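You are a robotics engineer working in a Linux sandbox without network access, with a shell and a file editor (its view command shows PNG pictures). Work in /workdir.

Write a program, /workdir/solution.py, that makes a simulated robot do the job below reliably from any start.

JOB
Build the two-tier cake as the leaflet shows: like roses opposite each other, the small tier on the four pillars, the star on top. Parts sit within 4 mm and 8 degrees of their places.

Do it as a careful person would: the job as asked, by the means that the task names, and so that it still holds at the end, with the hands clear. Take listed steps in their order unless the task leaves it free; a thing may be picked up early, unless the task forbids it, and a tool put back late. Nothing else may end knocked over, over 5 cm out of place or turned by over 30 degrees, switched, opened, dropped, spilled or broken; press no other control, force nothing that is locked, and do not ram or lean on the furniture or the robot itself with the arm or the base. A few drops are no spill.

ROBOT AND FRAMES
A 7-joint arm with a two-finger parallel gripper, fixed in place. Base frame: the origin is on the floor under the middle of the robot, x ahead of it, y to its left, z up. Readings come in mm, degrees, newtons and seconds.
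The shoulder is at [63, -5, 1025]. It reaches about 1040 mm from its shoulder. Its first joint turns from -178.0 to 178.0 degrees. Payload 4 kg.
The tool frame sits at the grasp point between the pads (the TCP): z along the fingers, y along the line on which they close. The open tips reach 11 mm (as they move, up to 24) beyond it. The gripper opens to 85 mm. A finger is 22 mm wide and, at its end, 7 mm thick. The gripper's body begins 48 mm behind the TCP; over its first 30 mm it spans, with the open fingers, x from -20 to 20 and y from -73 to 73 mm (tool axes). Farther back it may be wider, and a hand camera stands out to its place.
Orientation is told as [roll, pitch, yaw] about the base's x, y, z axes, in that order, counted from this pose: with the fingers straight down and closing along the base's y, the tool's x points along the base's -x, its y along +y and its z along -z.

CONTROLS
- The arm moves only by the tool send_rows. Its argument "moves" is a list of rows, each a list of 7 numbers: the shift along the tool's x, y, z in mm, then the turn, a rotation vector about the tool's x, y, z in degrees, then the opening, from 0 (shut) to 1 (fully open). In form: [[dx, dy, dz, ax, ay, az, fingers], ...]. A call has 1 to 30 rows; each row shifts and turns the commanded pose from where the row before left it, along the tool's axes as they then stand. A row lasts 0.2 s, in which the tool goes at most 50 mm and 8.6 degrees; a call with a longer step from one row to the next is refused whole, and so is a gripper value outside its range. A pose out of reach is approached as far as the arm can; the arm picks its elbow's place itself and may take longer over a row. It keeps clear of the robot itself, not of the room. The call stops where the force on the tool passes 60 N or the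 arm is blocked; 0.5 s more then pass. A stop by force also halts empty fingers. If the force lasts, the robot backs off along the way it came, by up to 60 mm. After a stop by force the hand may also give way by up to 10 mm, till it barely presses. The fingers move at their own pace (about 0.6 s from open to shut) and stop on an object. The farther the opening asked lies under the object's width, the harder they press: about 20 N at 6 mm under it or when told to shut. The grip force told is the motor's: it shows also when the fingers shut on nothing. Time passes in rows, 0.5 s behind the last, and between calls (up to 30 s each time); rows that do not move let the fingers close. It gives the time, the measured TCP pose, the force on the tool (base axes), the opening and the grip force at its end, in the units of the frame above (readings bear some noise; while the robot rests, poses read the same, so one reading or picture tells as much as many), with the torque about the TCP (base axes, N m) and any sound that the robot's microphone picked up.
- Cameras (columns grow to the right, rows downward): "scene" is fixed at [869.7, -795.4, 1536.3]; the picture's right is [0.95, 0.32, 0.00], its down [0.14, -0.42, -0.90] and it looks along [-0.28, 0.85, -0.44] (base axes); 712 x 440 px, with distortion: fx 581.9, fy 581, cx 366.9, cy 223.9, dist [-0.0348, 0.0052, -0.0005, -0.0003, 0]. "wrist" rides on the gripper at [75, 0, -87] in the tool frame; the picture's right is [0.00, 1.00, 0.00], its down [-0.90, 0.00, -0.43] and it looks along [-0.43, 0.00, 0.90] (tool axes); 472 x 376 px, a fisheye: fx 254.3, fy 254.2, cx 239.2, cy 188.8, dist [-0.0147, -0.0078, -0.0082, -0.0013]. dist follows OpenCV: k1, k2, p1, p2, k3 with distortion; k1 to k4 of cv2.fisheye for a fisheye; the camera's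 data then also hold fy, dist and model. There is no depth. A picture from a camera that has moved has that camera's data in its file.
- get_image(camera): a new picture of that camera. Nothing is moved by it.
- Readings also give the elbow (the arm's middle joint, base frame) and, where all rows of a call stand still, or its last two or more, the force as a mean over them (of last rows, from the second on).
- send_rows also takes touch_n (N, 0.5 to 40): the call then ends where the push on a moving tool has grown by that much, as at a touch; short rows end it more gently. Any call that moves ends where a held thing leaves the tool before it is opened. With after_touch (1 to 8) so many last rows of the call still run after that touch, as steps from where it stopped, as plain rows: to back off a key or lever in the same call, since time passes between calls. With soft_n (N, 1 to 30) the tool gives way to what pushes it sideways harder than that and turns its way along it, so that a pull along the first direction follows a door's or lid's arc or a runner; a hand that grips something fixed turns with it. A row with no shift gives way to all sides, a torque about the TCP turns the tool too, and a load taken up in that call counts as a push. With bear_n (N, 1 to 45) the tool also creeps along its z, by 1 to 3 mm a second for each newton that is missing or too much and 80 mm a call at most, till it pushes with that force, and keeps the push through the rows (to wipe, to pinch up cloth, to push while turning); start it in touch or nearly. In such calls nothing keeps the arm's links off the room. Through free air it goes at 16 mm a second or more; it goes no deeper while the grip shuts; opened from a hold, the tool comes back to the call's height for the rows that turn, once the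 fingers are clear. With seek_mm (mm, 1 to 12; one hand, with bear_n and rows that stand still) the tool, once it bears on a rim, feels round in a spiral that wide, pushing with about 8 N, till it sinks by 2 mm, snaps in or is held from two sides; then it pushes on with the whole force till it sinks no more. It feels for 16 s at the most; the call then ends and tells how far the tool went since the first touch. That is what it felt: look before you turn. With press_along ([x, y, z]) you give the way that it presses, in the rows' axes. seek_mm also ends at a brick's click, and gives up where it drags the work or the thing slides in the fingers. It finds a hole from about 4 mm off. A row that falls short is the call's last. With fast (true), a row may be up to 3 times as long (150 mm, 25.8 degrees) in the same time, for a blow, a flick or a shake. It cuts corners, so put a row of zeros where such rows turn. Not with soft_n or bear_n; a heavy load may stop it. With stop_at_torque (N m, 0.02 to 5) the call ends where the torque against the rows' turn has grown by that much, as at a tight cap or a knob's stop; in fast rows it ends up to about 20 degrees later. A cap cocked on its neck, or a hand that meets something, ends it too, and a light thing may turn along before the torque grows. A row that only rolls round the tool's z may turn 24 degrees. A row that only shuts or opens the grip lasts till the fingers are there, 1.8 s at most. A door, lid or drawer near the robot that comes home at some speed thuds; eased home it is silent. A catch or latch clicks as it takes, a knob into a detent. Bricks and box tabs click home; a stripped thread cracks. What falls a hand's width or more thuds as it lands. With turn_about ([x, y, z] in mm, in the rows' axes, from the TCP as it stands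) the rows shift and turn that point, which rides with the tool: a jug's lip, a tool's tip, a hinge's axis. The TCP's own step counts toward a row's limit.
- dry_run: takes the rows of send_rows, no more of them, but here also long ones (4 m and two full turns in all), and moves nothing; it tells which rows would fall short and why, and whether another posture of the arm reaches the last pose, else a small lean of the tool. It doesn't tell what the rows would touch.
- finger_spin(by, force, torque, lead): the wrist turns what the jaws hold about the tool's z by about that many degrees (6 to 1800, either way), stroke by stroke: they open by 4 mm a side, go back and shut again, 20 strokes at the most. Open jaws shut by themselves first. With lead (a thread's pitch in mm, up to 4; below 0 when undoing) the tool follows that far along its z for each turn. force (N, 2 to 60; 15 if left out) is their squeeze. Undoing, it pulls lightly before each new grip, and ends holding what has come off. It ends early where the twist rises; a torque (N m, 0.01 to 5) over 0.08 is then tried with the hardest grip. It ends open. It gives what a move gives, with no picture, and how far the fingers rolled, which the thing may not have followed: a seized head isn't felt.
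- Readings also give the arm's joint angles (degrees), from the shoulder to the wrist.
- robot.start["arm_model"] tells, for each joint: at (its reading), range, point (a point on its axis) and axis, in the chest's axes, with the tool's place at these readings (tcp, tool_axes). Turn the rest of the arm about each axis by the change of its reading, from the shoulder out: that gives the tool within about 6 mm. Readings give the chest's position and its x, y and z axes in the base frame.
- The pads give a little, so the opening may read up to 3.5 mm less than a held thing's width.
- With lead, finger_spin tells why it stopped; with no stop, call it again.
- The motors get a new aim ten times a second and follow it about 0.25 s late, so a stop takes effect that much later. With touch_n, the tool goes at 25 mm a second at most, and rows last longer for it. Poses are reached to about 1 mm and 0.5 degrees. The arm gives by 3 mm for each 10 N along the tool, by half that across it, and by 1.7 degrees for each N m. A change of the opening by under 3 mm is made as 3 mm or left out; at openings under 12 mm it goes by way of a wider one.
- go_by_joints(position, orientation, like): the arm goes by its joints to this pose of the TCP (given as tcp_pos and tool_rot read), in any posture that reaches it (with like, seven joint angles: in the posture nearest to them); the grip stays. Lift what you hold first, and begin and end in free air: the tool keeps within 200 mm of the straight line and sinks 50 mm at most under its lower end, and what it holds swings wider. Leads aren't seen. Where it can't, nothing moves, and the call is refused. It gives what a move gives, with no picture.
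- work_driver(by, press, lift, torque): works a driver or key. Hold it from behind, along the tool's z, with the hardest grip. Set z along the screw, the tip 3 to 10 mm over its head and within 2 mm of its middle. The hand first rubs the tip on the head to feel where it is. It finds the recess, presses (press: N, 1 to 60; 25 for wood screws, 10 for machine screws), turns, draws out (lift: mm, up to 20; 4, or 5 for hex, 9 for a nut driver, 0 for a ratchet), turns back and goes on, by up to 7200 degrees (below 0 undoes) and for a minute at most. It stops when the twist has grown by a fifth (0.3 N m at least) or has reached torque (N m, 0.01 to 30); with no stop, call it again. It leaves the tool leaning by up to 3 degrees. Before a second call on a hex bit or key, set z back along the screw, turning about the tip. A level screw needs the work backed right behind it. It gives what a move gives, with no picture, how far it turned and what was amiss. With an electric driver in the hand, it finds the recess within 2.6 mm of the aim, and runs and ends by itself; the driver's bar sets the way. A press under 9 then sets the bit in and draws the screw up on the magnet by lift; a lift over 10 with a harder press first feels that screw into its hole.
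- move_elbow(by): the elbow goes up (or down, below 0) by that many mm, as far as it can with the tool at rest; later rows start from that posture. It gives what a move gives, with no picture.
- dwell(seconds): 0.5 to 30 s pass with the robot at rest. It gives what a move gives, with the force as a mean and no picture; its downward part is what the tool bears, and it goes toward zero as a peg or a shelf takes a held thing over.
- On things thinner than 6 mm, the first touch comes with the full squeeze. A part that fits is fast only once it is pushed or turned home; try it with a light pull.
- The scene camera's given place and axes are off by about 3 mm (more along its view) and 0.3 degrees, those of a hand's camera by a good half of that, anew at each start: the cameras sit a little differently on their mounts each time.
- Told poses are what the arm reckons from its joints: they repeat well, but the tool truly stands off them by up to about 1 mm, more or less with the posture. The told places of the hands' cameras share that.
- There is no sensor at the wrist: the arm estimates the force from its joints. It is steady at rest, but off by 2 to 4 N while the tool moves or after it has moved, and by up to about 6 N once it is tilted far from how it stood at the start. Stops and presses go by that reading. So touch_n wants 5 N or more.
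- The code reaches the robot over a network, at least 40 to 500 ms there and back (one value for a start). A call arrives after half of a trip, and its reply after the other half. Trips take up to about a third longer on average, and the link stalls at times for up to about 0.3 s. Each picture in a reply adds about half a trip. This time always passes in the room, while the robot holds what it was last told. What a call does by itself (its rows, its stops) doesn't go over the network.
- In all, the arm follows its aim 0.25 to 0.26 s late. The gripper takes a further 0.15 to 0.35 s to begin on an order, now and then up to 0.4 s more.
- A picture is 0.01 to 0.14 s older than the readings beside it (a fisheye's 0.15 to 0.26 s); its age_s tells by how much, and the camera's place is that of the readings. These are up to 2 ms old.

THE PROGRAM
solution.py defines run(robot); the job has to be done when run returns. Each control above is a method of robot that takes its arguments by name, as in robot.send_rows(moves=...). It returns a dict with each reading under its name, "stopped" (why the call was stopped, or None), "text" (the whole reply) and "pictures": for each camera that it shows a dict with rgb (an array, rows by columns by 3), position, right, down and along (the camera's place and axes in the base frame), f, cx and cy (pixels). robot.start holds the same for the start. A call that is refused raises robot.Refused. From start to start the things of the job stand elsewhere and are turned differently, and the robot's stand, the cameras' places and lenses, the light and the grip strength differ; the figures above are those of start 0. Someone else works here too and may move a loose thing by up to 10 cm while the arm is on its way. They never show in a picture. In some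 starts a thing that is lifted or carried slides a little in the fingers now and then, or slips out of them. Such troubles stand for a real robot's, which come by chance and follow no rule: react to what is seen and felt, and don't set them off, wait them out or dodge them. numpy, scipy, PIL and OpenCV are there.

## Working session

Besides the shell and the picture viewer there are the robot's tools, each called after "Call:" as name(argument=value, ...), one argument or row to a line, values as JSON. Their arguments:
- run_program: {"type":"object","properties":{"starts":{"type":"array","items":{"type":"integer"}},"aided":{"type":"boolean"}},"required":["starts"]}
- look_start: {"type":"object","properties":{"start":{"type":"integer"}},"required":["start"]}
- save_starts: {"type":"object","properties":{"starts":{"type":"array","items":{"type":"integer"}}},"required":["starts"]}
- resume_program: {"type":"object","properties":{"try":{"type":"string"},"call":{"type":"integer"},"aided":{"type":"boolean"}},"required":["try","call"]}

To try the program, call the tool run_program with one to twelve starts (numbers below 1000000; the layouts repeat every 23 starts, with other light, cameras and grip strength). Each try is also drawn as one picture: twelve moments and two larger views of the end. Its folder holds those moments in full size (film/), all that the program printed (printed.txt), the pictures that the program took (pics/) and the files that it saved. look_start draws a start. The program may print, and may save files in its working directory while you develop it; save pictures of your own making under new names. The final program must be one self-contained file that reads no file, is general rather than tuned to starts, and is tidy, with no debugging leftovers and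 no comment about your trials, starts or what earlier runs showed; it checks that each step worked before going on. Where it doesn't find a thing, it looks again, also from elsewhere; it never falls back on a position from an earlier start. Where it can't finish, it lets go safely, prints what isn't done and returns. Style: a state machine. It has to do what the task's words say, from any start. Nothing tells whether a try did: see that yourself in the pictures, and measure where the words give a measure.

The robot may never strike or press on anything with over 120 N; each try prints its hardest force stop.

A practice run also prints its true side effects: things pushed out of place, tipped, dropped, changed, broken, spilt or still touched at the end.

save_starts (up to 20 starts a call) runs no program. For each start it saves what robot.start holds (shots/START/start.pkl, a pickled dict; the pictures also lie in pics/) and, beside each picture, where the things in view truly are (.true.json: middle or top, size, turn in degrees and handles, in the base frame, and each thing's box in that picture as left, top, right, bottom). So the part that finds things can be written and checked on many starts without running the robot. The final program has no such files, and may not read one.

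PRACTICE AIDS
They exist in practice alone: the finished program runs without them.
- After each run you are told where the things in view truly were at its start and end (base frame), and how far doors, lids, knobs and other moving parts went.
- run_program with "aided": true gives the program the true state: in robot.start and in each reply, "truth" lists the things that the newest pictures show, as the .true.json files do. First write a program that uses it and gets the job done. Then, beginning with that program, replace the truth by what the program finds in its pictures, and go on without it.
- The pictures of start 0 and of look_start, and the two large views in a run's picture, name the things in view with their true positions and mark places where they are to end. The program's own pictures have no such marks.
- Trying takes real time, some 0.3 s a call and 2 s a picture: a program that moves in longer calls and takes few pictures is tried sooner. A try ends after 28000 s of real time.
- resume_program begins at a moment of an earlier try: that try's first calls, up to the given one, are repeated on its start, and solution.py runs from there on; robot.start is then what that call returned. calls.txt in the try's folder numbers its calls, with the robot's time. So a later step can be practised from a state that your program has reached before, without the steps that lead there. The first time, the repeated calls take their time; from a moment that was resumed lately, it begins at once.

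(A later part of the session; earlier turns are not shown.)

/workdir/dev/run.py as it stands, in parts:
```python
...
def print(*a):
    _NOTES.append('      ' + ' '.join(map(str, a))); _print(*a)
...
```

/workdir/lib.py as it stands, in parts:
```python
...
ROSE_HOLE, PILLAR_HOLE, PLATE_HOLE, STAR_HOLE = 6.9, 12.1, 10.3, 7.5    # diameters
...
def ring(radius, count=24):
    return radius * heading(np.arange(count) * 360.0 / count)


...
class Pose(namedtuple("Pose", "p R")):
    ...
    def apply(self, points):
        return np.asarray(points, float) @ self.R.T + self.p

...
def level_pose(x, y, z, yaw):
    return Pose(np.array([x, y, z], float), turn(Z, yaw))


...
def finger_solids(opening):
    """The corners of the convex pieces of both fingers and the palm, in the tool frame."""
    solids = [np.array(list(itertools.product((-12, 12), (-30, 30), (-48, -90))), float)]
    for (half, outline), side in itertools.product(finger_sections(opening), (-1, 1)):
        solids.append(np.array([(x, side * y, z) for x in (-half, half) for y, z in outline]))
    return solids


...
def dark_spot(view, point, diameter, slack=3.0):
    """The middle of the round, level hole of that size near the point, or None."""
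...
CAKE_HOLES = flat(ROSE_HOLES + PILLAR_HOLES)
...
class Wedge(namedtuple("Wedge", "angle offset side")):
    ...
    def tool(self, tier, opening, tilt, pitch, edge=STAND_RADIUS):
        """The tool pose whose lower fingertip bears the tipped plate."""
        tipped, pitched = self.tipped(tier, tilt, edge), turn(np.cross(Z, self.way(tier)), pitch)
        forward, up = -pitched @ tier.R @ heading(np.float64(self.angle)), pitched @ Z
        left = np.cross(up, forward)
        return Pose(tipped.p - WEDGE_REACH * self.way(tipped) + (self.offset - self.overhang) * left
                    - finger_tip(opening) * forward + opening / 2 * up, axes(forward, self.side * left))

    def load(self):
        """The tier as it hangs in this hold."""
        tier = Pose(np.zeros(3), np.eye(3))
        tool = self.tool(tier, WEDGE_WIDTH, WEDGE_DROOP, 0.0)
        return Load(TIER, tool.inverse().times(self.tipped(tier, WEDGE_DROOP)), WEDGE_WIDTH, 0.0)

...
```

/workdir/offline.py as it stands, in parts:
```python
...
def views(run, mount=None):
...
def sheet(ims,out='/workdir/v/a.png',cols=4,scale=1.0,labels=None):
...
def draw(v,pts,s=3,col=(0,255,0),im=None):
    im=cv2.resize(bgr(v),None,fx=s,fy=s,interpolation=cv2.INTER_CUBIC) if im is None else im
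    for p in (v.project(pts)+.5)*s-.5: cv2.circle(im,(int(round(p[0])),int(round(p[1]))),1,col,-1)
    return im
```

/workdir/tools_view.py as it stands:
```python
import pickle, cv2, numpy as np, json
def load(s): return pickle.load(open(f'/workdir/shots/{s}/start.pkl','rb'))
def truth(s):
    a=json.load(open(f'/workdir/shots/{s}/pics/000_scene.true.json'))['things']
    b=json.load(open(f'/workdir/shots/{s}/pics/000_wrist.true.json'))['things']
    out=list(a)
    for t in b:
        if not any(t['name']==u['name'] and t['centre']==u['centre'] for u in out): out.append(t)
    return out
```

```bash
cd /workdir && cat src/e_see.py src/f_parts.py
```

```text
# --------------------------------------------------------------------------------------
# Finding the cakes, the rack and the leaflet
# --------------------------------------------------------------------------------------
def top_view(view, frame, reach, pitch, image=None):
    """The picture laid onto the frame's x-y plane: (points, values, visible)."""
    steps = np.arange(-reach, reach + pitch / 2, pitch)
    points = frame.p + steps[None, :, None] * frame.R[:, 0] + steps[:, None, None] * frame.R[:, 1]
    return points, view.sample(view.rgb if image is None else image, points), view.sees(points)


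def dark_spot(view, point, diameter, slack=3.0):
    """The middle of the round, level hole of that size near the point, or None."""
    pitch = diameter / 24
    points, rgb, visible = top_view(view, Pose(point, np.eye(3)), diameter + slack, pitch)
    grey = rgb.mean(-1)
    near = length(points - point) < diameter / 2 + slack
    if not visible[near].all():
        return None
    dark, light = np.percentile(grey[near], 4), np.percentile(grey[visible], 70)
    if dark > 0.8 * light:
        return None
    labels, count = ndimage.label(grey < (dark + light) / 2)
    for label in range(1, count + 1):
        inside = points[labels == label]
        size = 2 * pitch * np.sqrt(len(inside) / np.pi)
        middle = inside.mean(0)
        if (0.65 < size / diameter < 1.35 and length(middle - point) < slack
                and length(inside - middle).max() < 0.65 * size + 0.4):
            return middle
    return None


def dark_dots(view, height):
    """Where small dark dots on a lighter ground would lie, were they at that height."""
    grey = cv2.GaussianBlur(view.rgb.mean(-1), (0, 0), 0.6)
    ground = cv2.morphologyEx(grey, cv2.MORPH_CLOSE, np.ones((25, 25), np.uint8))
    mask = ((grey < 0.68 * ground) & (ground > 70)).astype(np.uint8)
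    _, _, stats, middles = cv2.connectedComponentsWithStats(mask)
    area, box = stats[1:, 4], stats[1:, 2] * stats[1:, 3]
    middles = middles[1:][(area >= 4) & (area < 600) & (area > 0.45 * box)]
    middles = middles[view.ray(middles)[:, 2] < -0.15]
    points = view.on_plane(middles, height * Z)
    return points[view.sees(points)] if len(points) else points


def fit_level(model, seen):
    """The level pose that lays the model's points onto the seen ones, and the worst miss."""
    a, b = model - model.mean(0), seen - seen.mean(0)
    rotation = turn(Z, np.degrees(np.arctan2(np.cross(a, b)[:, 2].sum(), dot(a, b).sum())))
    pose = Pose(seen.mean(0) - rotation @ model.mean(0), rotation)
    return pose, length(pose.apply(model) - seen).max()


def match_pattern(pattern, dots, least, slack=4.0):
    """Level poses under which at least that many of the pattern's points fall on dots."""
    found = []
    spacing = length(dots[:, None] - dots[None])
    for pair in itertools.combinations(range(len(pattern)), 2):
        model = pattern[list(pair)]
        for ends in np.argwhere(np.abs(spacing - length(model[1] - model[0])) < slack):
            pose = fit_level(model, dots[ends])[0]
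            gaps = length(pose.apply(pattern)[:, None] - dots[None])
            hit = gaps.min(1) < slack
            if hit.sum() >= least:
                pose, miss = fit_level(pattern[hit], dots[gaps.argmin(1)[hit]])
                found.append((-hit.sum(), miss, pose))
    return [pose for _, _, pose in sorted(found, key=lambda entry: entry[:2])]


def nearest_quarter(pose, yaw):
    """The fourfold symmetric pose, turned by quarters to lie nearest to that yaw."""
    return Pose(pose.p, turn(Z, yaw + wrap(pose.yaw - yaw, 90.0)))


CAKE_HOLES = flat(ROSE_HOLES + PILLAR_HOLES)
CAKE_HOLE_SIZES = [ROSE_HOLE] * 4 + [PILLAR_HOLE] * 4


def cake_holes(view, cake, slack=3.0):
    """The open holes of the large tier that show: {index: place}."""
    spots = {index: dark_spot(view, point, CAKE_HOLE_SIZES[index], slack)
             for index, point in enumerate(cake.apply(CAKE_HOLES))}
    return {index: spot for index, spot in spots.items() if spot is not None}


def find_cake(view, height, yaw=0.0):
    """The pose of the large tier's top, from at least four open holes."""
    best, most = None, 3
    for guess in match_pattern(CAKE_HOLES, dark_dots(view, height), 4, 5.0)[:12]:
        guess = nearest_quarter(guess, yaw)
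        holes = cake_holes(view, guess, 5.0)
        if len(holes) > most and is_icing(view, guess.apply(ring(45.0))):
            pose, miss = fit_level(CAKE_HOLES[list(holes)], np.array(list(holes.values())))
            if miss < 4:
                best, most = pose, len(holes)
    return best


def is_icing(view, points):
    """Whether the points look plain and pale."""
    seen = view.sees(points)
    if seen.sum() < 6:
        return False
    rgb = view.sample(view.rgb, points[seen])
    pale = (rgb.min(-1) > 0.55 * rgb.max(-1)) & (rgb.mean(-1) > 0.6 * np.median(rgb.mean(-1)))
    return pale.mean() > 0.75 and np.median(rgb.mean(-1)) > np.median(view.rgb.mean(-1))


def calibrate(views, cake):
    """Fits the camera's seat (in place) and the large tier's pose to its holes in all views."""
    mount, sightings = views[0].mount, []
    for view in views:
        holes = cake_holes(view, cake, 7.0)
        if len(holes) >= 5:
            sightings.append((view, list(holes), view.project(np.array(list(holes.values())))))
    if len(sightings) < 3:
        raise Trouble("the large tier's holes do not show in enough pictures")

    def misses(values):
        mount[:] = values[:6]
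        pose, slips = level_pose(*values[6:10]), values[10:].reshape(-1, 3)
        parts = [(view.project(pose.apply(CAKE_HOLES[index]) + slip) - pixels).ravel() / 0.2
                 for (view, index, pixels), slip in zip(sightings, slips)]
        return np.concatenate(parts + [values[:3] / 1.8, values[3:6] / 0.2, slips.ravel() / 0.3])

    fit = least_squares(misses, np.r_[mount, cake.p, cake.yaw, np.zeros(3 * len(sightings))],
                        loss="soft_l1", f_scale=2.0)
    mount[:] = fit.x[:6]
    return level_pose(*fit.x[6:10]), np.sqrt(np.mean(fit.fun ** 2))


def blueness(view):
    rgb = view.rgb + 4
    return (rgb[..., 2] - rgb[..., 0]) / (rgb[..., 2] + rgb[..., 0])


def find_rack(views, counter, cake):
    """The bench frame, from the rack's row of rose sockets on its blue top."""
    left, right, front, back = RACK_OUTLINE
    top = flat(list(itertools.product(np.linspace(left + 7, right - 7, 18),
                                      np.linspace(front + 7, -20, 6))))
    sockets, blues, guesses = flat(RACK_ROSE_SOCKETS), [blueness(view) for view in views], []
    for view, blue in zip(views, blues):
        dots = dark_dots(view, counter + RACK_HEIGHT)
        if len(dots) > 1:
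            on_blue = view.sample(blue, dots + 8 * X) > 0.03
            guesses += [guess for guess in match_pattern(sockets, dots[on_blue], 2, 3.0)
                        if guess.local(cake.p)[0] < 0]

    def score(guess):
        points = guess.apply(top)
        seen = np.array([view.sees(points) & (angle_between(view.eye - points, Z) < 45)
                         for view in views])
        blue = seen * np.array([view.sample(image, points) for view, image in zip(views, blues)])
        is_blue = blue > max(0.6 * np.median(blue.max(0)), 0.07)
        return np.mean(is_blue.sum(0) >= np.maximum(seen.sum(0) / 2, 1))

    best = max(guesses, key=score, default=None)
    return None if best is None or score(best) < 0.87 else best.shifted(-RACK_HEIGHT * Z)


def refine_rack(views, bench):
    """The bench frame fitted to the rose sockets in several views, or None."""
    sockets, model, seen = flat(RACK_ROSE_SOCKETS) + RACK_HEIGHT * Z, [], []
    for view, socket in itertools.product(views, sockets):
        point = bench.apply(socket)
        if angle_between(view.eye - point, Z) < 35:
            spot = dark_spot(view, point, ROSE_HOLE, 6.0)
            if spot is not None:
                model.append(socket)
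                seen.append(spot)
    if len(np.unique(model, axis=0)) < 2:
        return None
    return fit_level(np.array(model), np.array(seen))[0]


def beads(view, guess, radius):
    """How well a ring of pink beads shows around the guess: their redness over the icing's."""
    rgb = view.rgb + 4
    red = (rgb[..., 0] - rgb[..., 1]) / (rgb[..., 0] + rgb[..., 1])
    on, inside = guess + ring(radius, 60), guess + ring(radius - 10, 60)
    seen = view.sees(on) & view.sees(inside)
    if seen.sum() < 20:
        return 0.0
    return float(np.median((view.sample(red, on) - view.sample(red, inside))[seen]))


def find_tier_top(view, height, allowed):
    """The star's hole in the small tier's top, at that height and an allowed place, or None."""
    dots = [point for point in dark_dots(view, height) if allowed(point)
            and is_icing(view, point + ring(25.0)) and beads(view, point, TIER_RADIUS - 4) > 0.012]
    spots = [dark_spot(view, point, STAR_HOLE) for point in dots]
    spots = [spot for spot in spots if spot is not None]
    return max(spots, key=lambda spot: beads(view, spot, TIER_RADIUS - 4), default=None)


def find_tier(views, base, yaw, allowed):
    """The pose of the small tier's underside, which is at the height base, or None."""
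    tops = [(view, find_tier_top(view, base + TIER_HEIGHT, allowed)) for view in views]
    tops = [(view, top) for view, top in tops if top is not None]
    if not tops:
        return None
    middle = np.median([top for _, top in tops], axis=0) - TIER_HEIGHT * Z
    plate, radius, turns = middle + PLATE_THICKNESS * Z, length(PILLAR_HOLES[0]), []
    for view, top in tops:
        centre = np.r_[top[:2], plate[2]]
        for point in dark_dots(view, plate[2]):
            spot = dark_spot(view, point, PLATE_HOLE) if abs(length(point - centre) - radius) < 4 \
                else None
            if spot is not None:
                turns.append(wrap(bearing(spot - centre) - 45 - yaw, 90.0))
    if len(turns) < 2:
        return None
    turns = turns[0] + wrap(np.array(turns) - turns[0], 90.0)
    return level_pose(*middle, yaw + np.mean(turns[np.abs(turns - np.median(turns)) < 3]))


def leaflet_frame(bench, middle, foot, yaw):
    """The leaflet's face: origin in the middle of its foot, x to the right, y up the sheet."""
    return bench.times(Pose(np.array([middle, foot, 0.0]),
                            turn(Z, yaw) @ turn(X, 90 - LEAFLET_LEAN)))


def find_leaflet(views, bench, cake):
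    """The leaflet's face behind the large tier: the plane on which the views agree."""
    greys = [cv2.GaussianBlur(view.rgb.mean(-1), (0, 0), 1.2) for view in views]
    details = [np.clip((grey - cv2.GaussianBlur(grey, (0, 0), 6)) / 15, -1, 1) for grey in greys]
    sheet = flat(list(itertools.product(np.arange(-150, 151, 6), np.arange(10, 200, 6))))
    middle, behind = bench.local(cake.p)[:2] + [0, BOARD_RADIUS]

    def showing(view, points):
        over_cake = view.on_plane(view.project(points), cake.p)
        return view.sees(points) & ((length(over_cake - cake.p) > CAKE_RADIUS + 5)
                                    | (points[..., 2] > cake.p[2]))

    def agreement(place):
        points = leaflet_frame(bench, middle, *place).apply(sheet)
        seen = np.array([showing(view, points) for view in views])
        values = seen * np.array([view.sample(d, points) for view, d in zip(views, details)])
        power = (values ** 2).sum(0)
        return (values.sum(0) ** 2 - power).sum() / (((seen.sum(0) - 1) * power).sum() + 100)

    best = max(itertools.product(behind + np.arange(-10, 180, 8), range(-16, 17, 4)), key=agreement)
    best = max((np.add(best, step) for step in itertools.product(range(-6, 7, 2), range(-3, 4))),
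               key=agreement)
    if agreement(best) < 0.25:
        return None

    def edges(shift):
        face, contrast = leaflet_frame(bench, middle, *best), 0.0
        for side, view in itertools.product((-1, 1), views):
            inside, outside = (face.apply(flat([(shift + side * (LEAFLET_WIDTH / 2 + across), up)
                                                for up in range(10, 200, 8)])) for across in (-5, 5))
            step = (view.sample(view.rgb, inside) - view.sample(view.rgb, outside))[:, 0]
            contrast += np.clip(step, -20, 40)[showing(view, inside) & showing(view, outside)].sum()
        return contrast

    face = leaflet_frame(bench, middle, *best)
    return face.shifted(max(range(-140, 141, 4), key=edges) * face.R[:, 0])


# --------------------------------------------------------------------------------------
# Finding the roses
# --------------------------------------------------------------------------------------
def tint(view, colour):
    """How much of the colour each pixel has; 0 where it is merely tinged."""
    if colour not in view.tints:
        r, g, b = np.moveaxis(view.rgb, -1, 0)
        amount, least = {"pink": (np.minimum(r - g, r + 2 * b - 3 * g), 0.13),
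                         "yellow": (np.minimum(np.minimum(r, g) - b, 5 * g - 2 * r - 3 * b), 0.26),
                         "green": (g - np.maximum(r, b), 0.04)}[colour]
        purity = amount / (view.rgb.max(-1) + 25)
        view.tints[colour] = amount * np.clip(purity / least - 0.7, 0, 1).astype(np.float32)
    return view.tints[colour]


def facing(view, point):
    """A frame at the point whose z runs along the line of sight."""
    return Pose(point, axes(point - view.eye, view.pose.R[:, 0]))


def head_at(view, colour, point, sizes=(250, 760)):
    """The middle of the rose head that shows at the point, as far away as that, or None."""
    for _ in range(2):
        points, amount, _ = top_view(view, facing(view, point), 27, 0.75, tint(view, colour))
        off = length(points - point)
        level = np.percentile(amount[off < 10], 70)
        if level < 18:
            return None
        mask = ndimage.binary_closing(amount > 0.42 * level, iterations=2)
        mask = ndimage.binary_opening(ndimage.binary_fill_holes(mask), iterations=5)
        labels, count = ndimage.label(mask)
        if not labels[off < 10].any():
            return None
        inside = points[labels == np.bincount(labels[(off < 10) & mask]).argmax()]
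        point = inside.mean(0)
    whole = sizes[0] < len(inside) * 0.75 ** 2 < sizes[1] and length(inside - point).max() < 20
    return point if whole else None


def head_rays(view, colour):
    """Lines of sight to the patches of that colour."""
    smooth = cv2.GaussianBlur(tint(view, colour), (0, 0), 3.0) * view.unhidden
    peaks = (smooth == cv2.dilate(smooth, np.ones((15, 15), np.uint8))) & (smooth > 18)
    pixels = np.argwhere(peaks)[np.argsort(-smooth[peaks])[:14], ::-1]
    return view.ray(pixels.astype(float))


def locate_head(views, colour, point):
    """The head near the point from all views that show it: (place, those views), or None."""
    for _ in range(2):
        spots = [(view, head_at(view, colour, point)) for view in views
                 if view.scale(point) > 0.5 and view.sees(facing(view, point).apply(ring(12, 8))).all()]
        looked = len(spots)
        spots = [(view, unit(spot - view.eye)) for view, spot in spots if spot is not None]
        while True:
            if len(spots) < max(2, looked / 2):
                return None
            eyes, rays = np.array([view.eye for view, _ in spots]), np.array([r for _, r in spots])
            point, miss = intersect(eyes, rays)
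            if miss < 3.5:
                break
            spots.pop(int(length(np.cross(rays, point - eyes)).argmax()))
        if angle_between(rays[:, None], rays[None]).max() < 12:
            return None
    return point, [view for view, _ in spots]


def find_heads(views, colour, plausible):
    """The places of the rose heads of that colour, the best seen first."""
    sights = [(view, head_rays(view, colour)) for view in views]
    tried, heads = [], []
    for (one, rays_one), (other, rays_other) in itertools.combinations(sights, 2):
        for rays in itertools.product(rays_one, rays_other):
            point, miss = intersect([one.eye, other.eye], rays)
            if miss > 5 or not plausible(point) or any(length(point - p) < 9 for p in tried):
                continue
            tried.append(point)
            found = locate_head(views, colour, point)
            if found and plausible(found[0]):
                heads.append(found)
                tried.append(found[0])
    result = []
    for place, _ in sorted(heads, key=lambda head: -len(head[1])):
        if all(length(place - other) > 18 for other in result):
            result.append(place)
    return result


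def stem_axis(views, head, allowed):
    """The allowed direction from the head's middle to the stem's tip; None if no stem shows."""
    along = np.arange(14.0, ROSE_TIP + 8, 2.0)
    weights = np.where(along < ROSE_TIP - 3, 1.0, np.where(along > ROSE_TIP + 1, -1.5, 0.0))
    greens = [cv2.GaussianBlur(tint(view, "green"), (0, 0), 1.2 * view.scale(head))
              for view in views]

    def scores(directions):
        points = head + directions[:, None] * along[:, None]
        total = sum(view.sample(green, points) @ weights / (weights > 0).sum()
                    for view, green in zip(views, greens))
        return np.where(allowed(directions), total / len(views), -99)

    rises = np.linspace(-1, 1, 2000)
    directions = heading(np.arange(2000) * 137.508) * np.sqrt(1 - rises ** 2)[:, None] \
        + rises[:, None] * Z
    best = directions[scores(directions).argmax()]
    grid = flat(list(itertools.product(np.linspace(-0.12, 0.12, 17), repeat=2)))
    directions = unit(best + grid @ axes(best, np.array([0.6, 0.8, 0.1])).T)
    values = scores(directions)
    return directions[values.argmax()] if values.max() > 4 else None


def stem_marks(view, rose):
    """Lines of sight to the stem's middle near the guess, and to its tip (or None)."""
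    sight = unit(rose.p - view.eye)
    slant = length(np.cross(sight, rose.axis))
    across, green = unit(np.cross(sight, rose.axis)), tint(view, "green")
    clear = (ROSE_RADIUS + 3) / max(slant, 0.01) if dot(sight, rose.axis) > -0.3 else 17.0
    offsets, marks, levels = np.arange(-8, 8.1, 0.4), [], []
    for along in np.arange(clear, ROSE_TIP - 3, 2.0):
        points = rose.p + along * rose.axis + offsets[:, None] * across
        amount = view.sample(green, points)
        labels = ndimage.label(amount > 0.6 * amount.max())[0]
        run = labels == labels[amount.argmax()]
        if amount.max() > 8 and not run[0] and not run[-1] and run.sum() < 20:
            marks.append(points[run].mean(0))
            levels.append(amount.max())
    marks = [mark for mark, level in zip(marks, levels) if level > 0.5 * np.median(levels)]
    if len(marks) < 2:
        return [], None
    onward = unit(marks[-1] - marks[0]) if len(marks) > 4 else rose.axis
    points = np.mean(marks[-3:], axis=0) + np.arange(0, 24, 0.25)[:, None] * onward
    fades = view.sample(green, points) < 0.35 * np.median(levels)
    tip = points[fades.argmax()] if fades.any() and view.sees(points[fades.argmax()]) else None
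    return unit(np.array(marks) - view.eye), None if tip is None else unit(tip - view.eye)


def moved(part, change):
    """The part shifted by change[:3] and turned about its own x and y by change[3:]."""
    swing = Rotation.from_rotvec([*change[3:5], 0], degrees=True).as_matrix()
    return Pose(part.p + change[:3], part.R @ swing)


def fit_rose(views, colour, guess, doubt):
    """The rose's pose from its head and stem; doubt is the guess's, in mm and degrees.

    Returns the pose and the number of views that show the tip."""
    rose, change = guess, np.zeros(5)
    for _ in range(3):
        sights = []
        for view in views:
            head = head_at(view, colour, rose.p + ROSE_MIDDLE * rose.axis)
            if head is not None:
                sights.append((view.eye, unit(head - view.eye), *stem_marks(view, rose)))
        if not sights:
            return None, 0

        def misses(values):
            pose, parts = moved(guess, values), [values / doubt]
            for eye, head, stem, tip in sights:
                parts.append(np.cross(head, pose.p + ROSE_MIDDLE * pose.axis - eye) / 0.8)
                if len(stem):
                    parts.append(stem @ unit(np.cross(pose.p - eye, pose.axis))
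                                 * length(pose.p - eye) / 0.5)
                if tip is not None:
                    parts.append(np.cross(tip, pose.p + (ROSE_TIP - 0.5) * pose.axis - eye) / 0.4)
            return np.concatenate(parts)

        change = least_squares(misses, change, loss="soft_l1", f_scale=2.0).x
        rose = moved(guess, change)
    return rose, sum(tip is not None for *_, tip in sights)


def along_axis(point, axis):
    """A pose with that origin and z axis, its x axis as high as can be."""
    return Pose(point, axes(axis, Z + 0.01 * X))


def lying_rose(views, colour, head, floors):
    """The pose of the rose with that head over one of the floors; None if no stem shows."""
    axis = stem_axis(views, head, lambda ways: head[2] + ROSE_TIP * ways[:, 2] > min(floors) - 2)
    if axis is None:
        return None
    doubt = np.array([20.0, 20.0, 20.0, 30.0, 30.0])
    for floor in floors:
        if abs(head[2] - floor - ROSE_RADIUS - 1.5) < 5 and abs(axis[2]) < 0.6:
            head, doubt[2] = np.r_[head[:2], floor + ROSE_RADIUS + 0.3], 0.15
    rose, tips = fit_rose(views, colour, along_axis(head, axis), doubt)
    return along_axis(rose.p, rose.axis) if tips else None


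def held_rose(view, colour, guess):
    """The pose of the rose in the hand, or None if its tip does not show."""
    head = head_at(view, colour, guess.p)
    if head is None:
        return None
    axis = stem_axis([view], head, lambda ways: angle_between(ways, guess.axis) < 35)
    if axis is None:
        return None
    start = Pose(guess.p, axes(axis, guess.R[:, 0]))
    rose, tips = fit_rose([view], colour, start, np.array([2, 2, 2, 15, 15]))
    return rose if tips else None


def rose_shows(view, colour, rose):
    """Whether the head's colour fills the place where the rose should be."""
    points = facing(view, rose.p).apply(np.concatenate([ring(radius, 16) for radius in (4, 7.5)]))
    amount = view.sample(tint(view, colour), points)
    return np.mean(amount > max(6, 0.15 * np.percentile(amount, 80))) > 0.85



# --------------------------------------------------------------------------------------
# Finding the pillars and the star
# --------------------------------------------------------------------------------------
def held_tip(view, kind, guess, hole):
    """The line of sight to a held pillar's or star's tip over the icing, or None."""
    tip, radius = guess.apply(kind.tip * Z), kind.pieces[-1][2]
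    sight = unit(tip - view.eye)
    across = unit(np.cross(sight, guess.axis))
    onward, steps, offsets = np.cross(across, sight), np.arange(-120, 121) / 4, np.arange(-56, 57) / 4
    points = tip + steps[:, None, None] * onward + offsets[:, None] * across
    colours = np.log(view.sample(view.rgb, points) + 10)
    open_icing = view.sees(points) & (length(view.on_plane(view.project(points), hole) - hole)
                                      > radius + 3.5)
    flank = int(4 * radius + 10)
    contrast = np.minimum(*(length(colours - np.roll(colours, shift, 1)) for shift in (-flank, flank)))
    contrast = contrast.clip(0, 0.4) * open_icing * (np.abs(offsets) < 5)
    ending = (ndimage.uniform_filter1d(contrast, 24, axis=0, origin=11)
              - 2 * ndimage.uniform_filter1d(contrast, 16, axis=0, origin=-8))
    row, column = np.unravel_index(ending.argmax(), ending.shape)
    if ending[row, column] < 0.08 or row < 40:
        return None
    edges = np.sqrt(length(np.gradient(colours[row - 40:row - 12].mean(0), axis=0)))
    pairs = np.max([np.roll(edges, half) + np.roll(edges, -half)
                    for half in range(int(3.2 * radius), int(4.2 * radius) + 1)], axis=0)
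    column += pairs[column - 10:column + 11].argmax() - 10
    return unit(points[row, column] - 0.7 * (radius - 2.5) * onward - view.eye)


def swung_to(part, kind, eye, ray):
    """The part turned about its origin so that its tip lies on that line of sight."""
    nearest = eye + ray * dot(part.p - eye, ray)
    beyond = np.sqrt(max(kind.tip ** 2 - length(nearest - part.p) ** 2, 0))
    return Pose(part.p, axes(nearest + beyond * ray - part.p, part.R[:, 0]))
```

```bash
cd /workdir && cat t13.py t11.py t12.py offline.py; ls runs | tail -12; cat runs/031*/printed.txt; ls runs/031*/ runs/031*/pics | head -60
```

```text
from offline import *
M=[-0.196, 1.07, -0.896, -0.172, 0.257, -0.063]
f=sorted(glob.glob('runs/026_start0/pics/*wrist.png'))
v=picview(f[-11],M,66); tier=level_pose(255.7,502.9,894.8,-45)
V=views('012'); ims=[]
for v,t in ((v,tier),(V[57],tier)):
    im=None
    for r,z,c in ((82,0,(0,255,0)),(82,4,(0,255,0)),(50.5,24,(255,0,0)),(47,52,(255,255,0)),(50,49,(0,0,255))):
        im=draw(v,t.apply(ring(r,90)+z*Z),4,c,im)
    ims.append(im[200:1300,750:1450])
sheet(ims,cols=2,scale=0.9)
from t5 import *
SW=np.arange(-180,180,7.5)
def full(K,places,rotations,solids,rad=52):
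    wrist=(places-K.hand*rotations[:,:,2])[:,None]
    span=length(wrist-K.shoulder)[...,None]; along=(wrist-K.shoulder)/span
    up=unit(Z-along*along[...,2:]); near=np.clip((K.upper**2+span**2-K.fore**2)/(2*K.upper*span),-1,1)
    sw=SW[None,:,None]
    upper=near*along+np.sqrt(1-near**2)*(cos(sw)*up+sin(sw)*np.cross(along,up))
    elbow=K.shoulder+K.upper*upper; fore=unit(wrist-elbow)
    q2=angle_between(upper,Z); q4=angle_between(upper,fore); q6=angle_between(fore,rotations[:,None,:,2])
    t=np.linspace(0,1,12)[:,None,None,None]
    links=np.concatenate([K.shoulder+t*(elbow-K.shoulder),elbow+t*(wrist-elbow),np.broadcast_to(wrist+0.6*t*(places[:,None]-wrist),(12,)+elbow.shape)])
    pole=length(links[...,:2]-POLE).min(0)-POLE_RADIUS-rad
    base=length(links[16:,...,:2]-K.shoulder[:2]).min(0)-rad-50
    room=np.min([s.distance(links).min(0) for s in solids],0)-rad
    b=bearing(links-np.r_[POLE,0]); wind=wrap(np.diff(b,axis=0)).sum(0)
    m=np.minimum.reduce([(126-q2),(145-q4),q4-8,(117-q6),pole/3,base/3,room/3])
    return m,wind>-60
if __name__=='__main__':
  A=np.arange(170,370,5.)
  print('    '+'  '.join([''.join('%d'%(a//100) for a in A)]*4)); print('    '+'  '.join([''.join('%d'%(a//10%10) for a in A)]*4))
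  for s in map(int,sys.argv[1:]) if len(sys.argv)>1 else range(23):
    P,B,cake,tier=tier_world(s); K=P.kinematics
    sol=[x for k,v in P.things.items() for x in v]
    rows=[]
    for T,st,back in ((tier,WEDGE_STAGES[0],0),(Pose(cake.p+48*Z,B.R),(24,-1,0),0)):
        t=[Wedge(a,0,1).tool(T,*st) for a in A]; t2=[Wedge(a,0,-1).tool(T,*st) for a in A]
        m,side=full(K,*stacked(t),sol)
        ig=['s%d'%i for i in range(8)]+['small tier']
        g=np.maximum(P.gaps(t,st[0],ignored=ig),P.gaps(t2,st[0],ignored=ig))
        for sd in (True,False):
            b=np.where(side==sd,m,-9).max(1)
            rows.append(''.join('#' if gg<2 else '.' if x<0 else '%d'%min(x/2,9) for x,gg in zip(b,g)))
    print('%2d  '%s+'  '.join(rows))
from t11 import *
import t11
t11.SW=np.arange(-90,91,6.)
A=np.arange(200,372,3.)
OFF=np.arange(-62,63,6.2)
for s in map(int,sys.argv[1:]) if len(sys.argv)>1 else range(23):
    P,B,cake,tier=tier_world(s); K=P.kinematics
    sol=[x for k,v in P.things.items() for x in v if k in('counter','cake')]
    W=[Wedge(a,o,sd) for a in A for o in OFF for sd in (1,-1)]
    def marg(t,op,ig):
        g=P.gaps(t,op,ignored=ig); ok=np.flatnonzero(g>1.5); out=np.full((len(t),2),-9.)
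        if len(ok):
            m,side=full(K,*stacked([t[i] for i in ok]),sol)
            out[ok]=np.stack([np.where(side,m,-9).max(1),np.where(~side,m,-9).max(1)],1)
        return out
    pk=marg([w.tool(tier,*WEDGE_STAGES[0]) for w in W],66,['small tier'])
    keep=np.flatnonzero(pk.max(1)>0); W=[W[i] for i in keep]; pk=pk[keep]
    st=np.max([marg([w.tool(Pose(cake.p+48*Z,cake.R@turn(Z,90.*q)),24,-1.2,0) for w in W],24,['small tier']) for q in range(4)],0)
    m=np.minimum(pk,st); off=np.abs([w.offset for w in W]); out=[]
    for f in (0,1):
        row=[]
        for lim in (13,32,50,63):
            x=np.where(off<lim,m[:,f],-9); i=x.argmax()
            row.append('%2d@%d/%-3d'%(x[i],W[i].angle,W[i].offset) if x[i]>0 else '    .     ')
        out.append(' '.join(row))
    print('%2d '%s+' | '.join(out),flush=True)
import pickle, glob, json, numpy as np, cv2
import lib
from lib import *
np.set_printoptions(precision=1, suppress=True, linewidth=200)
def views(run, mount=None):
    if not run.startswith('runs'): run=glob.glob('/workdir/runs/%s_*'%run)[0]
    L=pickle.load(open(run+'/views.pkl','rb')); out=[]
    for n,d in enumerate(L):
        v=View.__new__(View); v.rgb=d['rgb'].astype(np.float32); v.told=Pose(*d['told']); v.tool=Pose(*d['tool']); v.opening=d['opening']
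        v.focal,v.centre,v.lens=d['focal'],d['centre'],d['lens']; v.mount=d['mount'] if mount is None else mount; v.tag=d['tag']; v.tints={}; v.n=n; v.call=d['call']; v.last=d['last']; v.hold=d.get('hold') and Pose(*d['hold']); v.step=d.get('step')
        t=d['truth']; v.truth=t['things'] if isinstance(t,dict) else t
        out.append(v)
    return out
def bgr(v): return np.ascontiguousarray(v.rgb.astype(np.uint8)[...,::-1])
def sheet(ims,out='/workdir/v/a.png',cols=4,scale=1.0,labels=None):
    ims=[cv2.resize(i,None,fx=scale,fy=scale,interpolation=cv2.INTER_CUBIC if scale>1 else cv2.INTER_AREA) for i in ims]
    ims=[i if i.ndim==3 else cv2.cvtColor(i,cv2.COLOR_GRAY2BGR) for i in ims]
    if labels:
        for i,l in zip(ims,labels): cv2.putText(i,str(l),(3,13),0,.45,(0,0,0),3); cv2.putText(i,str(l),(3,13),0,.45,(0,255,0),1)
    h=max(i.shape[0] for i in ims); w=max(i.shape[1] for i in ims)
    ims=[cv2.copyMakeBorder(i,0,h-i.shape[0],0,w-i.shape[1],0) for i in ims]
    while len(ims)%cols: ims.append(np.zeros_like(ims[0]))
    cv2.imwrite(out,np.vstack([np.hstack(ims[i:i+cols]) for i in range(0,len(ims),cols)]))
def crop(v,pt,r=40,im=None):
    c=v.project(np.array(pt,float)) if len(pt)==3 else pt
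    return cv2.getRectSubPix(bgr(v) if im is None else im,(2*r+1,2*r+1),(round(float(c[0])),round(float(c[1]))))
def picview(path, mount, opening):
    """A view from a saved picture and its json."""
    d=json.load(open(path[:-4]+'.json')); d['rgb']=cv2.imread(path)[...,::-1]
    v=View(d,None,opening,np.array(mount,float))
    cam=Pose(np.array([75.,0,-87]),np.column_stack([[0,1,0],unit([-.9,0,-.43]),unit([-.43,0,.9])]))
    V0=views('012')[0]; cam=V0.tool.inverse().times(V0.told)
    v.tool=v.told.times(cam.inverse()); return v
def draw(v,pts,s=3,col=(0,255,0),im=None):
    im=cv2.resize(bgr(v),None,fx=s,fy=s,interpolation=cv2.INTER_CUBIC) if im is None else im
    for p in (v.project(pts)+.5)*s-.5: cv2.circle(im,(int(round(p[0])),int(round(p[1]))),1,col,-1)
    return im
021_start0
022_start0
023_start0
024_start0
025_start0
026_start0
027_start9
028_start9
029_start11
030_start11
031_start0
032_start0
True True
(13.0, 6.5, 7.0) w 13.3 g 0.8 Fz -2.8 None [([256.0, 507.0, 925.0], -45.0, 5)]
(6.5, 10.0, 4.0) w 6.6 g 0.7 Fz -3.3 None [([255.0, 508.0, 927.0], -45.0, 8)]
(6.5, 12.5, 0.0) w 8.6 g 5.2 Fz -2.5 None [([254.0, 510.0, 927.0], -45.0, 10)]
(6.5, 15.0, 0.0) w 9.0 g 6.6 Fz -4.8 None [([254.0, 512.0, 928.0], -44.0, 13)]
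up w 9.8 g 10.0 Fz -5.3 None [([254.0, 512.0, 950.0], -44.0, 16)]
model [254.3 510.8 954.5]
True
hover w 9.8 g 10.2 Fz -5.4 None [([471.0, 384.0, 1041.0], -40.0, 16)]
model [ 471.1  381.2 1046.6]
10 w 9.8 g 10.4 Fz -2.1 None [([470.0, 384.0, 1026.0], -40.0, 16)]
5 w 9.8 g 9.9 Fz -2.2 None [([470.0, 384.0, 1021.0], -40.0, 15)]
0 w 9.0 g 6.8 Fz -2.1 None [([471.0, 384.0, 1020.0], -40.0, 13)]
(6.5, 8.0, 0.0) w 7.0 g 2.7 Fz -2.8 None [([471.0, 382.0, 1014.0], -41.0, 7)]
(14.0, 4.0, 0.0) w 12.5 g 0.1 Fz 6.7 None [([471.0, 380.0, 1012.0], -41.0, 6)]
(24.0, -1.2, 0.0) w 25.7 g 0.1 Fz 5.5 None [([473.0, 376.0, 1011.0], -39.0, 5)]
out w 24.6 g 0.0 Fz -2.0 None [([471.0, 373.0, 1006.0], -41.0, 0)]
runs/031_start0/:
calls.txt
film
film.png
pics
printed.txt
solution.py

runs/031_start0/pics:
223_wrist.json
223_wrist.png
226_wrist.json
226_wrist.png
229_wrist.json
229_wrist.png
233_wrist.json
233_wrist.png
235_wrist.json
235_wrist.png
237_wrist.json
237_wrist.png
239_wrist.json
239_wrist.png
241_wrist.json
241_wrist.png
243_wrist.json
243_wrist.png
247_wrist.json
247_wrist.png
250_wrist.json
250_wrist.png
253_wrist.json
253_wrist.png
255_wrist.json
255_wrist.png
```

```bash
cd /workdir && cat t5.py; cat runs/028*/notes.txt | tail -22; python3 - <<'E'
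import json,glob
f=sorted(glob.glob('shots/0/*.true.json')+glob.glob('shots/0/pics/*.true.json'))
print(f)
for x in f:
    t=json.load(open(x)); t=t['things'] if isinstance(t,dict) else t
    for a in t: print({k:v for k,v in a.items() if k not in('box',)})
    break
E
```

```text
from offline import *
from tools_view import truth, load
import time,sys
class Fake:
    def __init__(s,st): s.start=st
def world(s):
    T=truth(s); st=[t for t in T if 'star' in t['name']][0]; B=level_pose(*st['centre'][:2],850,-45)
    arm=Arm(Fake(load(s))); P=Planner(arm); arm.aim=P.home()
    P.things.update(fixtures(B)); L=[t for t in T if 'large' in t['name']]
    cake=nearest_quarter(level_pose(*L[0]['centre'][:2],932,L[0]['yaw']),-45)
    P.things['cake']=cake_solids(cake); P.things['leaflet']=leaflet_solids(leaflet_frame(B,-280,max(215,B.local(cake.p)[1]+140),0))
    tier=Pose(B.apply([-541,0,45]),B.R); P.things['tier']=TIER.solids(tier)
    for i,(x,y) in enumerate(RACK_PILLAR_SOCKETS): P.things['p%d'%i]=PILLAR.solids(upright(PILLAR,B.apply([x,y,5])))
    P.things['star']=STAR.solids(upright(STAR,B.apply([0,0,5]),B.R[:,0]))
    R=[]
    for t in T:
        if 'rose' in t['name']:
            ax=heading(t['yaw']+90)*sin(t['tilt'])-Z*cos(t['tilt']); c=np.array(t['centre'])
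            if 60<t['tilt']<80: c[2]+=2
            R.append((t['name'][0],Pose(c-15.5*ax,axes(ax,Z+.01*X)))); P.things['r%d'%(len(R)-1)]=ROSE.solids(R[-1][1])
    if s==7: R.append(('p',Pose(B.apply([120,31+4,13]),axes(heading(113.),Z)))); P.things['r3']=ROSE.solids(R[-1][1])
    return P,B,cake,tier,R
if __name__=='__main__':
  sl=lambda l:np.degrees(np.arctan2(l.hold.R[0,2],l.hold.R[2,2])).round()
  for s in map(int,sys.argv[1:]) if len(sys.argv)>1 else range(23):
    P,B,cake,tier,R=world(s); t0=time.time(); out=[]
    for i,(c,r) in enumerate(R):
        n='r%d'%i; hole=cake.apply(CAKE_HOLES[0 if c=='y' else 1])
        pl=P.plan_pick(n,r,TO_INSERT[ROSE],lambda l:P.insert_options(l,hole,20)[1].min(),np.arange(0,360,15.))
        if pl is not None and pl[0]<3.5: out.append('%s direct %d %.1f'%(c,sl(pl[2]),pl[0])); continue
        places=P.resting_places(n,ROSE,B)
        pl=P.plan_pick(n,r,TO_LAY[ROSE],lambda l:P.lay_options(n,l,places)[1].min(),np.arange(0,360,15.))
        if pl is None: out.append(c+' NONE %s'%B.local(r.p)); continue
        t,co=P.lay_options(n,pl[2],places); k=co.argmin(); q=places[0][k//2]
        out.append('%s lay %d/%d w%d %.1f>(%d,%d,a%d %.1f)'%(c,angle_between(pl[2].hold.axis,Z),np.degrees(np.arcsin(pl[2].hold.axis[1])).round(),pl[2].width,pl[0],*B.local(q.p)[:2],wrap(bearing(q.axis)+45),places[1][k//2]))
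    print('%2d'%s,' | '.join(out),'t%.0f'%(time.time()-t0),flush=True)
def tier_world(s):
    P,B,cake,tier,R=world(s)
    for k in list(P.things):
        if k[0] in 'rp' and k!='rack': del P.things[k]
    P.things['small tier']=P.things.pop('tier')
    for i,h in enumerate(cake.apply(CAKE_HOLES)):
        k=ROSE if i<4 else PILLAR
        P.things['s%d'%i]=k.solids(upright(k,h-SEATED[k]*Z))
    return P,B,cake,tier
      Wedge(angle=np.float64(250.0), offset=0, side=1) 39.210682998085026
small tier/fetch_tier c437 v137-140 cpu2 t571.6 
      small tier: no clear way to the next pose
small tier/recover c451 v140-140 cpu0 t574.2 
small tier/choose c453 v140-140 cpu0 t574.2 
      Wedge(angle=np.float64(250.0), offset=0, side=1) 39.210682998085026
small tier/fetch_tier c453 v140-143 cpu2 t588.5 
      small tier: no clear way to the next pose
small tier/recover c467 v143-143 cpu0 t591.1 
small tier/choose c469 v143-143 cpu0 t591.1 
      Wedge(angle=np.float64(250.0), offset=0, side=1) 39.210682998085026
small tier/fetch_tier c469 v143-146 cpu2 t605.4 
      small tier: no clear way to the next pose
small tier/recover c483 v146-146 cpu0 t608.0 
small tier/choose c485 v146-146 cpu0 t608.0 
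      Wedge(angle=np.float64(250.0), offset=0, side=1) 39.210682998085026
small tier/fetch_tier c485 v146-149 cpu2 t622.3 
      small tier: no clear way to the next pose
small tier/recover c499 v149-149 cpu0 t624.9 
small tier/choose c501 v149-149 cpu0 t624.9 
      Not done: small tier, star
small tier/finish c501 v149-149 cpu0 t624.9 
['shots/0/pics/000_scene.true.json', 'shots/0/pics/000_wrist.true.json']
{'name': 'large cake tier', 'centre': [472.0, 375.0, 891.0], 'size': [250.0, 250.0, 82.0], 'yaw': -41.0, 'tilt': 0, 'foot_top_z': [850.0, 932.0]}
{'name': 'small cake tier', 'centre': [256.0, 503.0, 921.0], 'size': [164.0, 164.0, 52.0], 'yaw': -45.0, 'tilt': 0, 'foot_top_z': [895.0, 947.0]}
{'name': 'cake pillar', 'centre': [559.0, 201.0, 920.0], 'size': [22.0, 22.0, 130.0], 'yaw': -45.0, 'tilt': 0, 'foot_top_z': [855.0, 985.0]}
{'name': 'pink sugar rose', 'centre': [568.0, 54.0, 863.0], 'size': [26.0, 26.0, 49.0], 'yaw': -121.0, 'tilt': 90, 'foot_top_z': [850.0, 876.0]}
{'name': 'cake pillar', 'centre': [595.0, 164.0, 920.0], 'size': [22.0, 22.0, 130.0], 'yaw': -45.0, 'tilt': 0, 'foot_top_z': [855.0, 985.0]}
{'name': 'pink sugar rose', 'centre': [688.0, 231.0, 863.0], 'size': [26.0, 26.0, 49.0], 'yaw': -135.0, 'tilt': 90, 'foot_top_z': [850.0, 876.0]}
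{'name': 'cake pillar', 'centre': [682.0, 80.0, 920.0], 'size': [22.0, 22.0, 130.0], 'yaw': -45.0, 'tilt': 1, 'foot_top_z': [855.0, 985.0]}
{'name': 'yellow sugar rose', 'centre': [714.0, 163.0, 863.0], 'size': [26.0, 26.0, 49.0], 'yaw': 116.0, 'tilt': 90, 'foot_top_z': [850.0, 876.0]}
{'name': 'cake pillar', 'centre': [717.0, 42.0, 920.0], 'size': [22.0, 22.0, 130.0], 'yaw': -45.0, 'tilt': 0, 'foot_top_z': [855.0, 985.0]}
{'name': 'yellow sugar rose', 'centre': [659.0, 16.0, 880.0], 'size': [26.0, 26.0, 49.0], 'yaw': -45.0, 'tilt': 2, 'foot_top_z': [855.0, 905.0]}
{'name': 'star topper', 'centre': [638.0, 120.0, 904.0], 'size': [49.0, 6.0, 98.0], 'yaw': -45.0, 'tilt': 2, 'foot_top_z': [854.0, 954.0]}
```

```bash
cd /workdir && cat > t14.py <<'E'
from offline import *
V=views('012')
for v in V[50:66]:
    t=[x for x in (v.truth or []) if 'small' in x['name']]
    sp=dark_spot(v,np.array([255.7,502.9,947]),STAR_HOLE,9)
    print(v.n,v.tag,v.call,v.opening,v.eye,t and (t[0]['centre'],t[0]['tilt']),sp, v.mount)
E
python3 t14.py; cat runs/026*/printed.txt | tail -30
```

```text
50 run/g/insert 156 21.1 [ 532.9  355.4 1060.4] ([256.0, 503.0, 921.0], 0) None [-0.2  1.1 -0.9 -0.2  0.3 -0.1]
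51 g/insert/let_go 158 33.1 [ 532.8  355.9 1060.5] ([256.0, 503.0, 921.0], 0) None [-0.2  1.1 -0.9 -0.2  0.3 -0.1]
52 check/look_round/look_from 163 85.0 [ 421.9  381.3 1171.7] ([256.0, 503.0, 921.0], 0) None [-0.2  1.1 -0.9 -0.2  0.3 -0.1]
53 check/look_round/look_from 166 85.0 [ 528.9  236.6 1171.8] ([256.0, 503.0, 921.0], 0) None [-0.2  1.1 -0.9 -0.2  0.3 -0.1]
54 fetch_tier/look_round/look_from 170 85.0 [ 271.2  541.5 1133. ] ([256.0, 503.0, 921.0], 0) [257.1 503.2 947. ] [-0.2  1.1 -0.9 -0.2  0.3 -0.1]
55 fetch_tier/look_round/look_from 173 85.0 [ 217.2  497.3 1133.4] ([256.0, 503.0, 921.0], 0) [256.9 502.7 947. ] [-0.2  1.1 -0.9 -0.2  0.3 -0.1]
56 fetch_tier/look_round/look_from 176 85.0 [ 281.7  473.  1133.2] ([256.0, 503.0, 921.0], 0) [256.8 503.6 947. ] [-0.2  1.1 -0.9 -0.2  0.3 -0.1]
57 run/g/fetch_tier 181 41.7 [223.8 294.  930.2] ([256.0, 503.0, 921.0], 0) None [-0.2  1.1 -0.9 -0.2  0.3 -0.1]
58 run/g/fetch_tier 183 42.1 [221.8 338.3 929.8] ([256.0, 505.0, 921.0], 0) None [-0.2  1.1 -0.9 -0.2  0.3 -0.1]
59 run/g/fetch_tier 188 3.9 [220.4 339.4 930.5] ([255.0, 513.0, 927.0], 10) None [-0.2  1.1 -0.9 -0.2  0.3 -0.1]
60 run/g/fetch_tier 190 3.5 [221.4 335.9 939.6] ([256.0, 508.0, 962.0], 1) None [-0.2  1.1 -0.9 -0.2  0.3 -0.1]
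61 run/g/set_tier 193 3.5 [ 448.1  204.5 1018.2] ([471.0, 379.0, 1040.0], 1) None [-0.2  1.1 -0.9 -0.2  0.3 -0.1]
62 run/g/set_tier 195 3.5 [448.1 204.3 999.1] ([471.0, 379.0, 1021.0], 1) None [-0.2  1.1 -0.9 -0.2  0.3 -0.1]
63 run/g/set_tier 197 3.5 [448.3 204.2 984. ] ([472.0, 379.0, 1007.0], 1) None [-0.2  1.1 -0.9 -0.2  0.3 -0.1]
64 run/g/set_tier 199 14.0 [448.9 204.2 984.1] ([472.0, 376.0, 1006.0], 0) None [-0.2  1.1 -0.9 -0.2  0.3 -0.1]
65 run/g/set_tier 201 14.0 [454.7 154.1 984.8] ([472.0, 376.0, 1006.0], 0) None [-0.2  1.1 -0.9 -0.2  0.3 -0.1]
in [280.8 436.  925.1] w 65.5 g 0.0 F [-4.1 -1.5 -1.1] [0.02, 0.1, -0.54] None [([256.0, 503.0, 921.0], -45.0, 0)]
50 [281.7 433.5 924.2] w 49.9 g 0.0 F [-3.9 -0.6 -2.5] [0.02, 0.12, -0.49] None [([256.0, 504.0, 923.0], -45.0, 2)]
36 [281.9 432.8 919.9] w 36.3 g 0.7 F [-3.6 -1.3 -2.9] [0.07, 0.23, -0.38] None [([256.0, 505.0, 923.0], -45.0, 3)]
24 [282.3 431.9 916.7] w 25.0 g 0.8 F [-3.4 -1.9 -1.3] [-0.27, 0.11, -0.45] None [([256.0, 506.0, 924.0], -45.0, 4)]
13 [282.  431.8 914.4] w 13.3 g 0.8 F [-2.7 -1.7 -1.9] [-0.01, 0.14, -0.35] None [([255.0, 507.0, 925.0], -45.0, 6)]
6.5 [282.1 431.8 914.1] w 6.6 g 0.8 F [-2.5 -1.6 -2.2] [-0.05, 0.12, -0.34] None [([256.0, 508.0, 926.0], -45.0, 7)]
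arc [282.  431.8 914.9] w 6.6 g 0.9 F [-3.4 -1.3 -2. ] [-0.03, 0.21, -0.39] None [([255.0, 509.0, 927.0], -45.0, 8)]
arc [281.8 432.8 917. ] w 8.6 g 7.4 F [-2.7 -1.2 -1.5] [-0.13, 0.27, -0.42] None [([254.0, 510.0, 927.0], -45.0, 11)]
arc [281.7 433.2 919.4] w 9.4 g 8.2 F [-2.9 -2.9 -4.9] [-0.15, 0.2, -0.51] None [([254.0, 511.0, 930.0], -45.0, 11)]
up [281.7 433.1 949.6] w 9.4 g 8.8 F [-2.  -2.3 -6.2] [0.13, 0.27, -0.41] None [([254.0, 511.0, 960.0], -45.0, 11)]
rest [281.8 433.2 949.5] w 9.4 g 9.2 F [-2.  -2.3 -6.2] [0.15, 0.27, -0.42] None [([254.0, 511.0, 960.0], -45.0, 11)]
```

```bash
cd /workdir && cat > t14.py <<'E'
from offline import *
V=views('012'); cake=level_pose(472.4,374.4,931.7,-41.3); ims=[]
v=V[61]; im=None
for h in cake.apply(CAKE_HOLES[4:]):
    for r,z in ((11,48),(4,56),(1.5,60)): im=draw(v,h+ring(r,24)+z*Z,3,(0,255,0),im)
im=draw(v,cake.apply(ring(101,120)),3,(0,0,255),im)
for s in finger_solids(v.opening)[1:3]: im=draw(v,v.tool.apply(s),3,(255,255,0),im)
ims.append(im[100:1000,300:1200])
v=V[57]; im=None; t=level_pose(256.9,503.2,894.8,-45)
for r,z,c in ((82,0,(0,255,0)),(82,4,(0,255,0)),(50,23,(255,0,0)),(47,53,(255,255,0))): im=draw(v,t.apply(ring(r,90)+z*Z),3,c,im)
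for s in finger_solids(v.opening)[1:3]: im=draw(v,v.tool.apply(s),3,(255,255,0),im)
ims.append(im[100:1000,300:1200])
sheet(ims,cols=2,scale=1)
E
python3 t14.py
```

```text
(no output)
```

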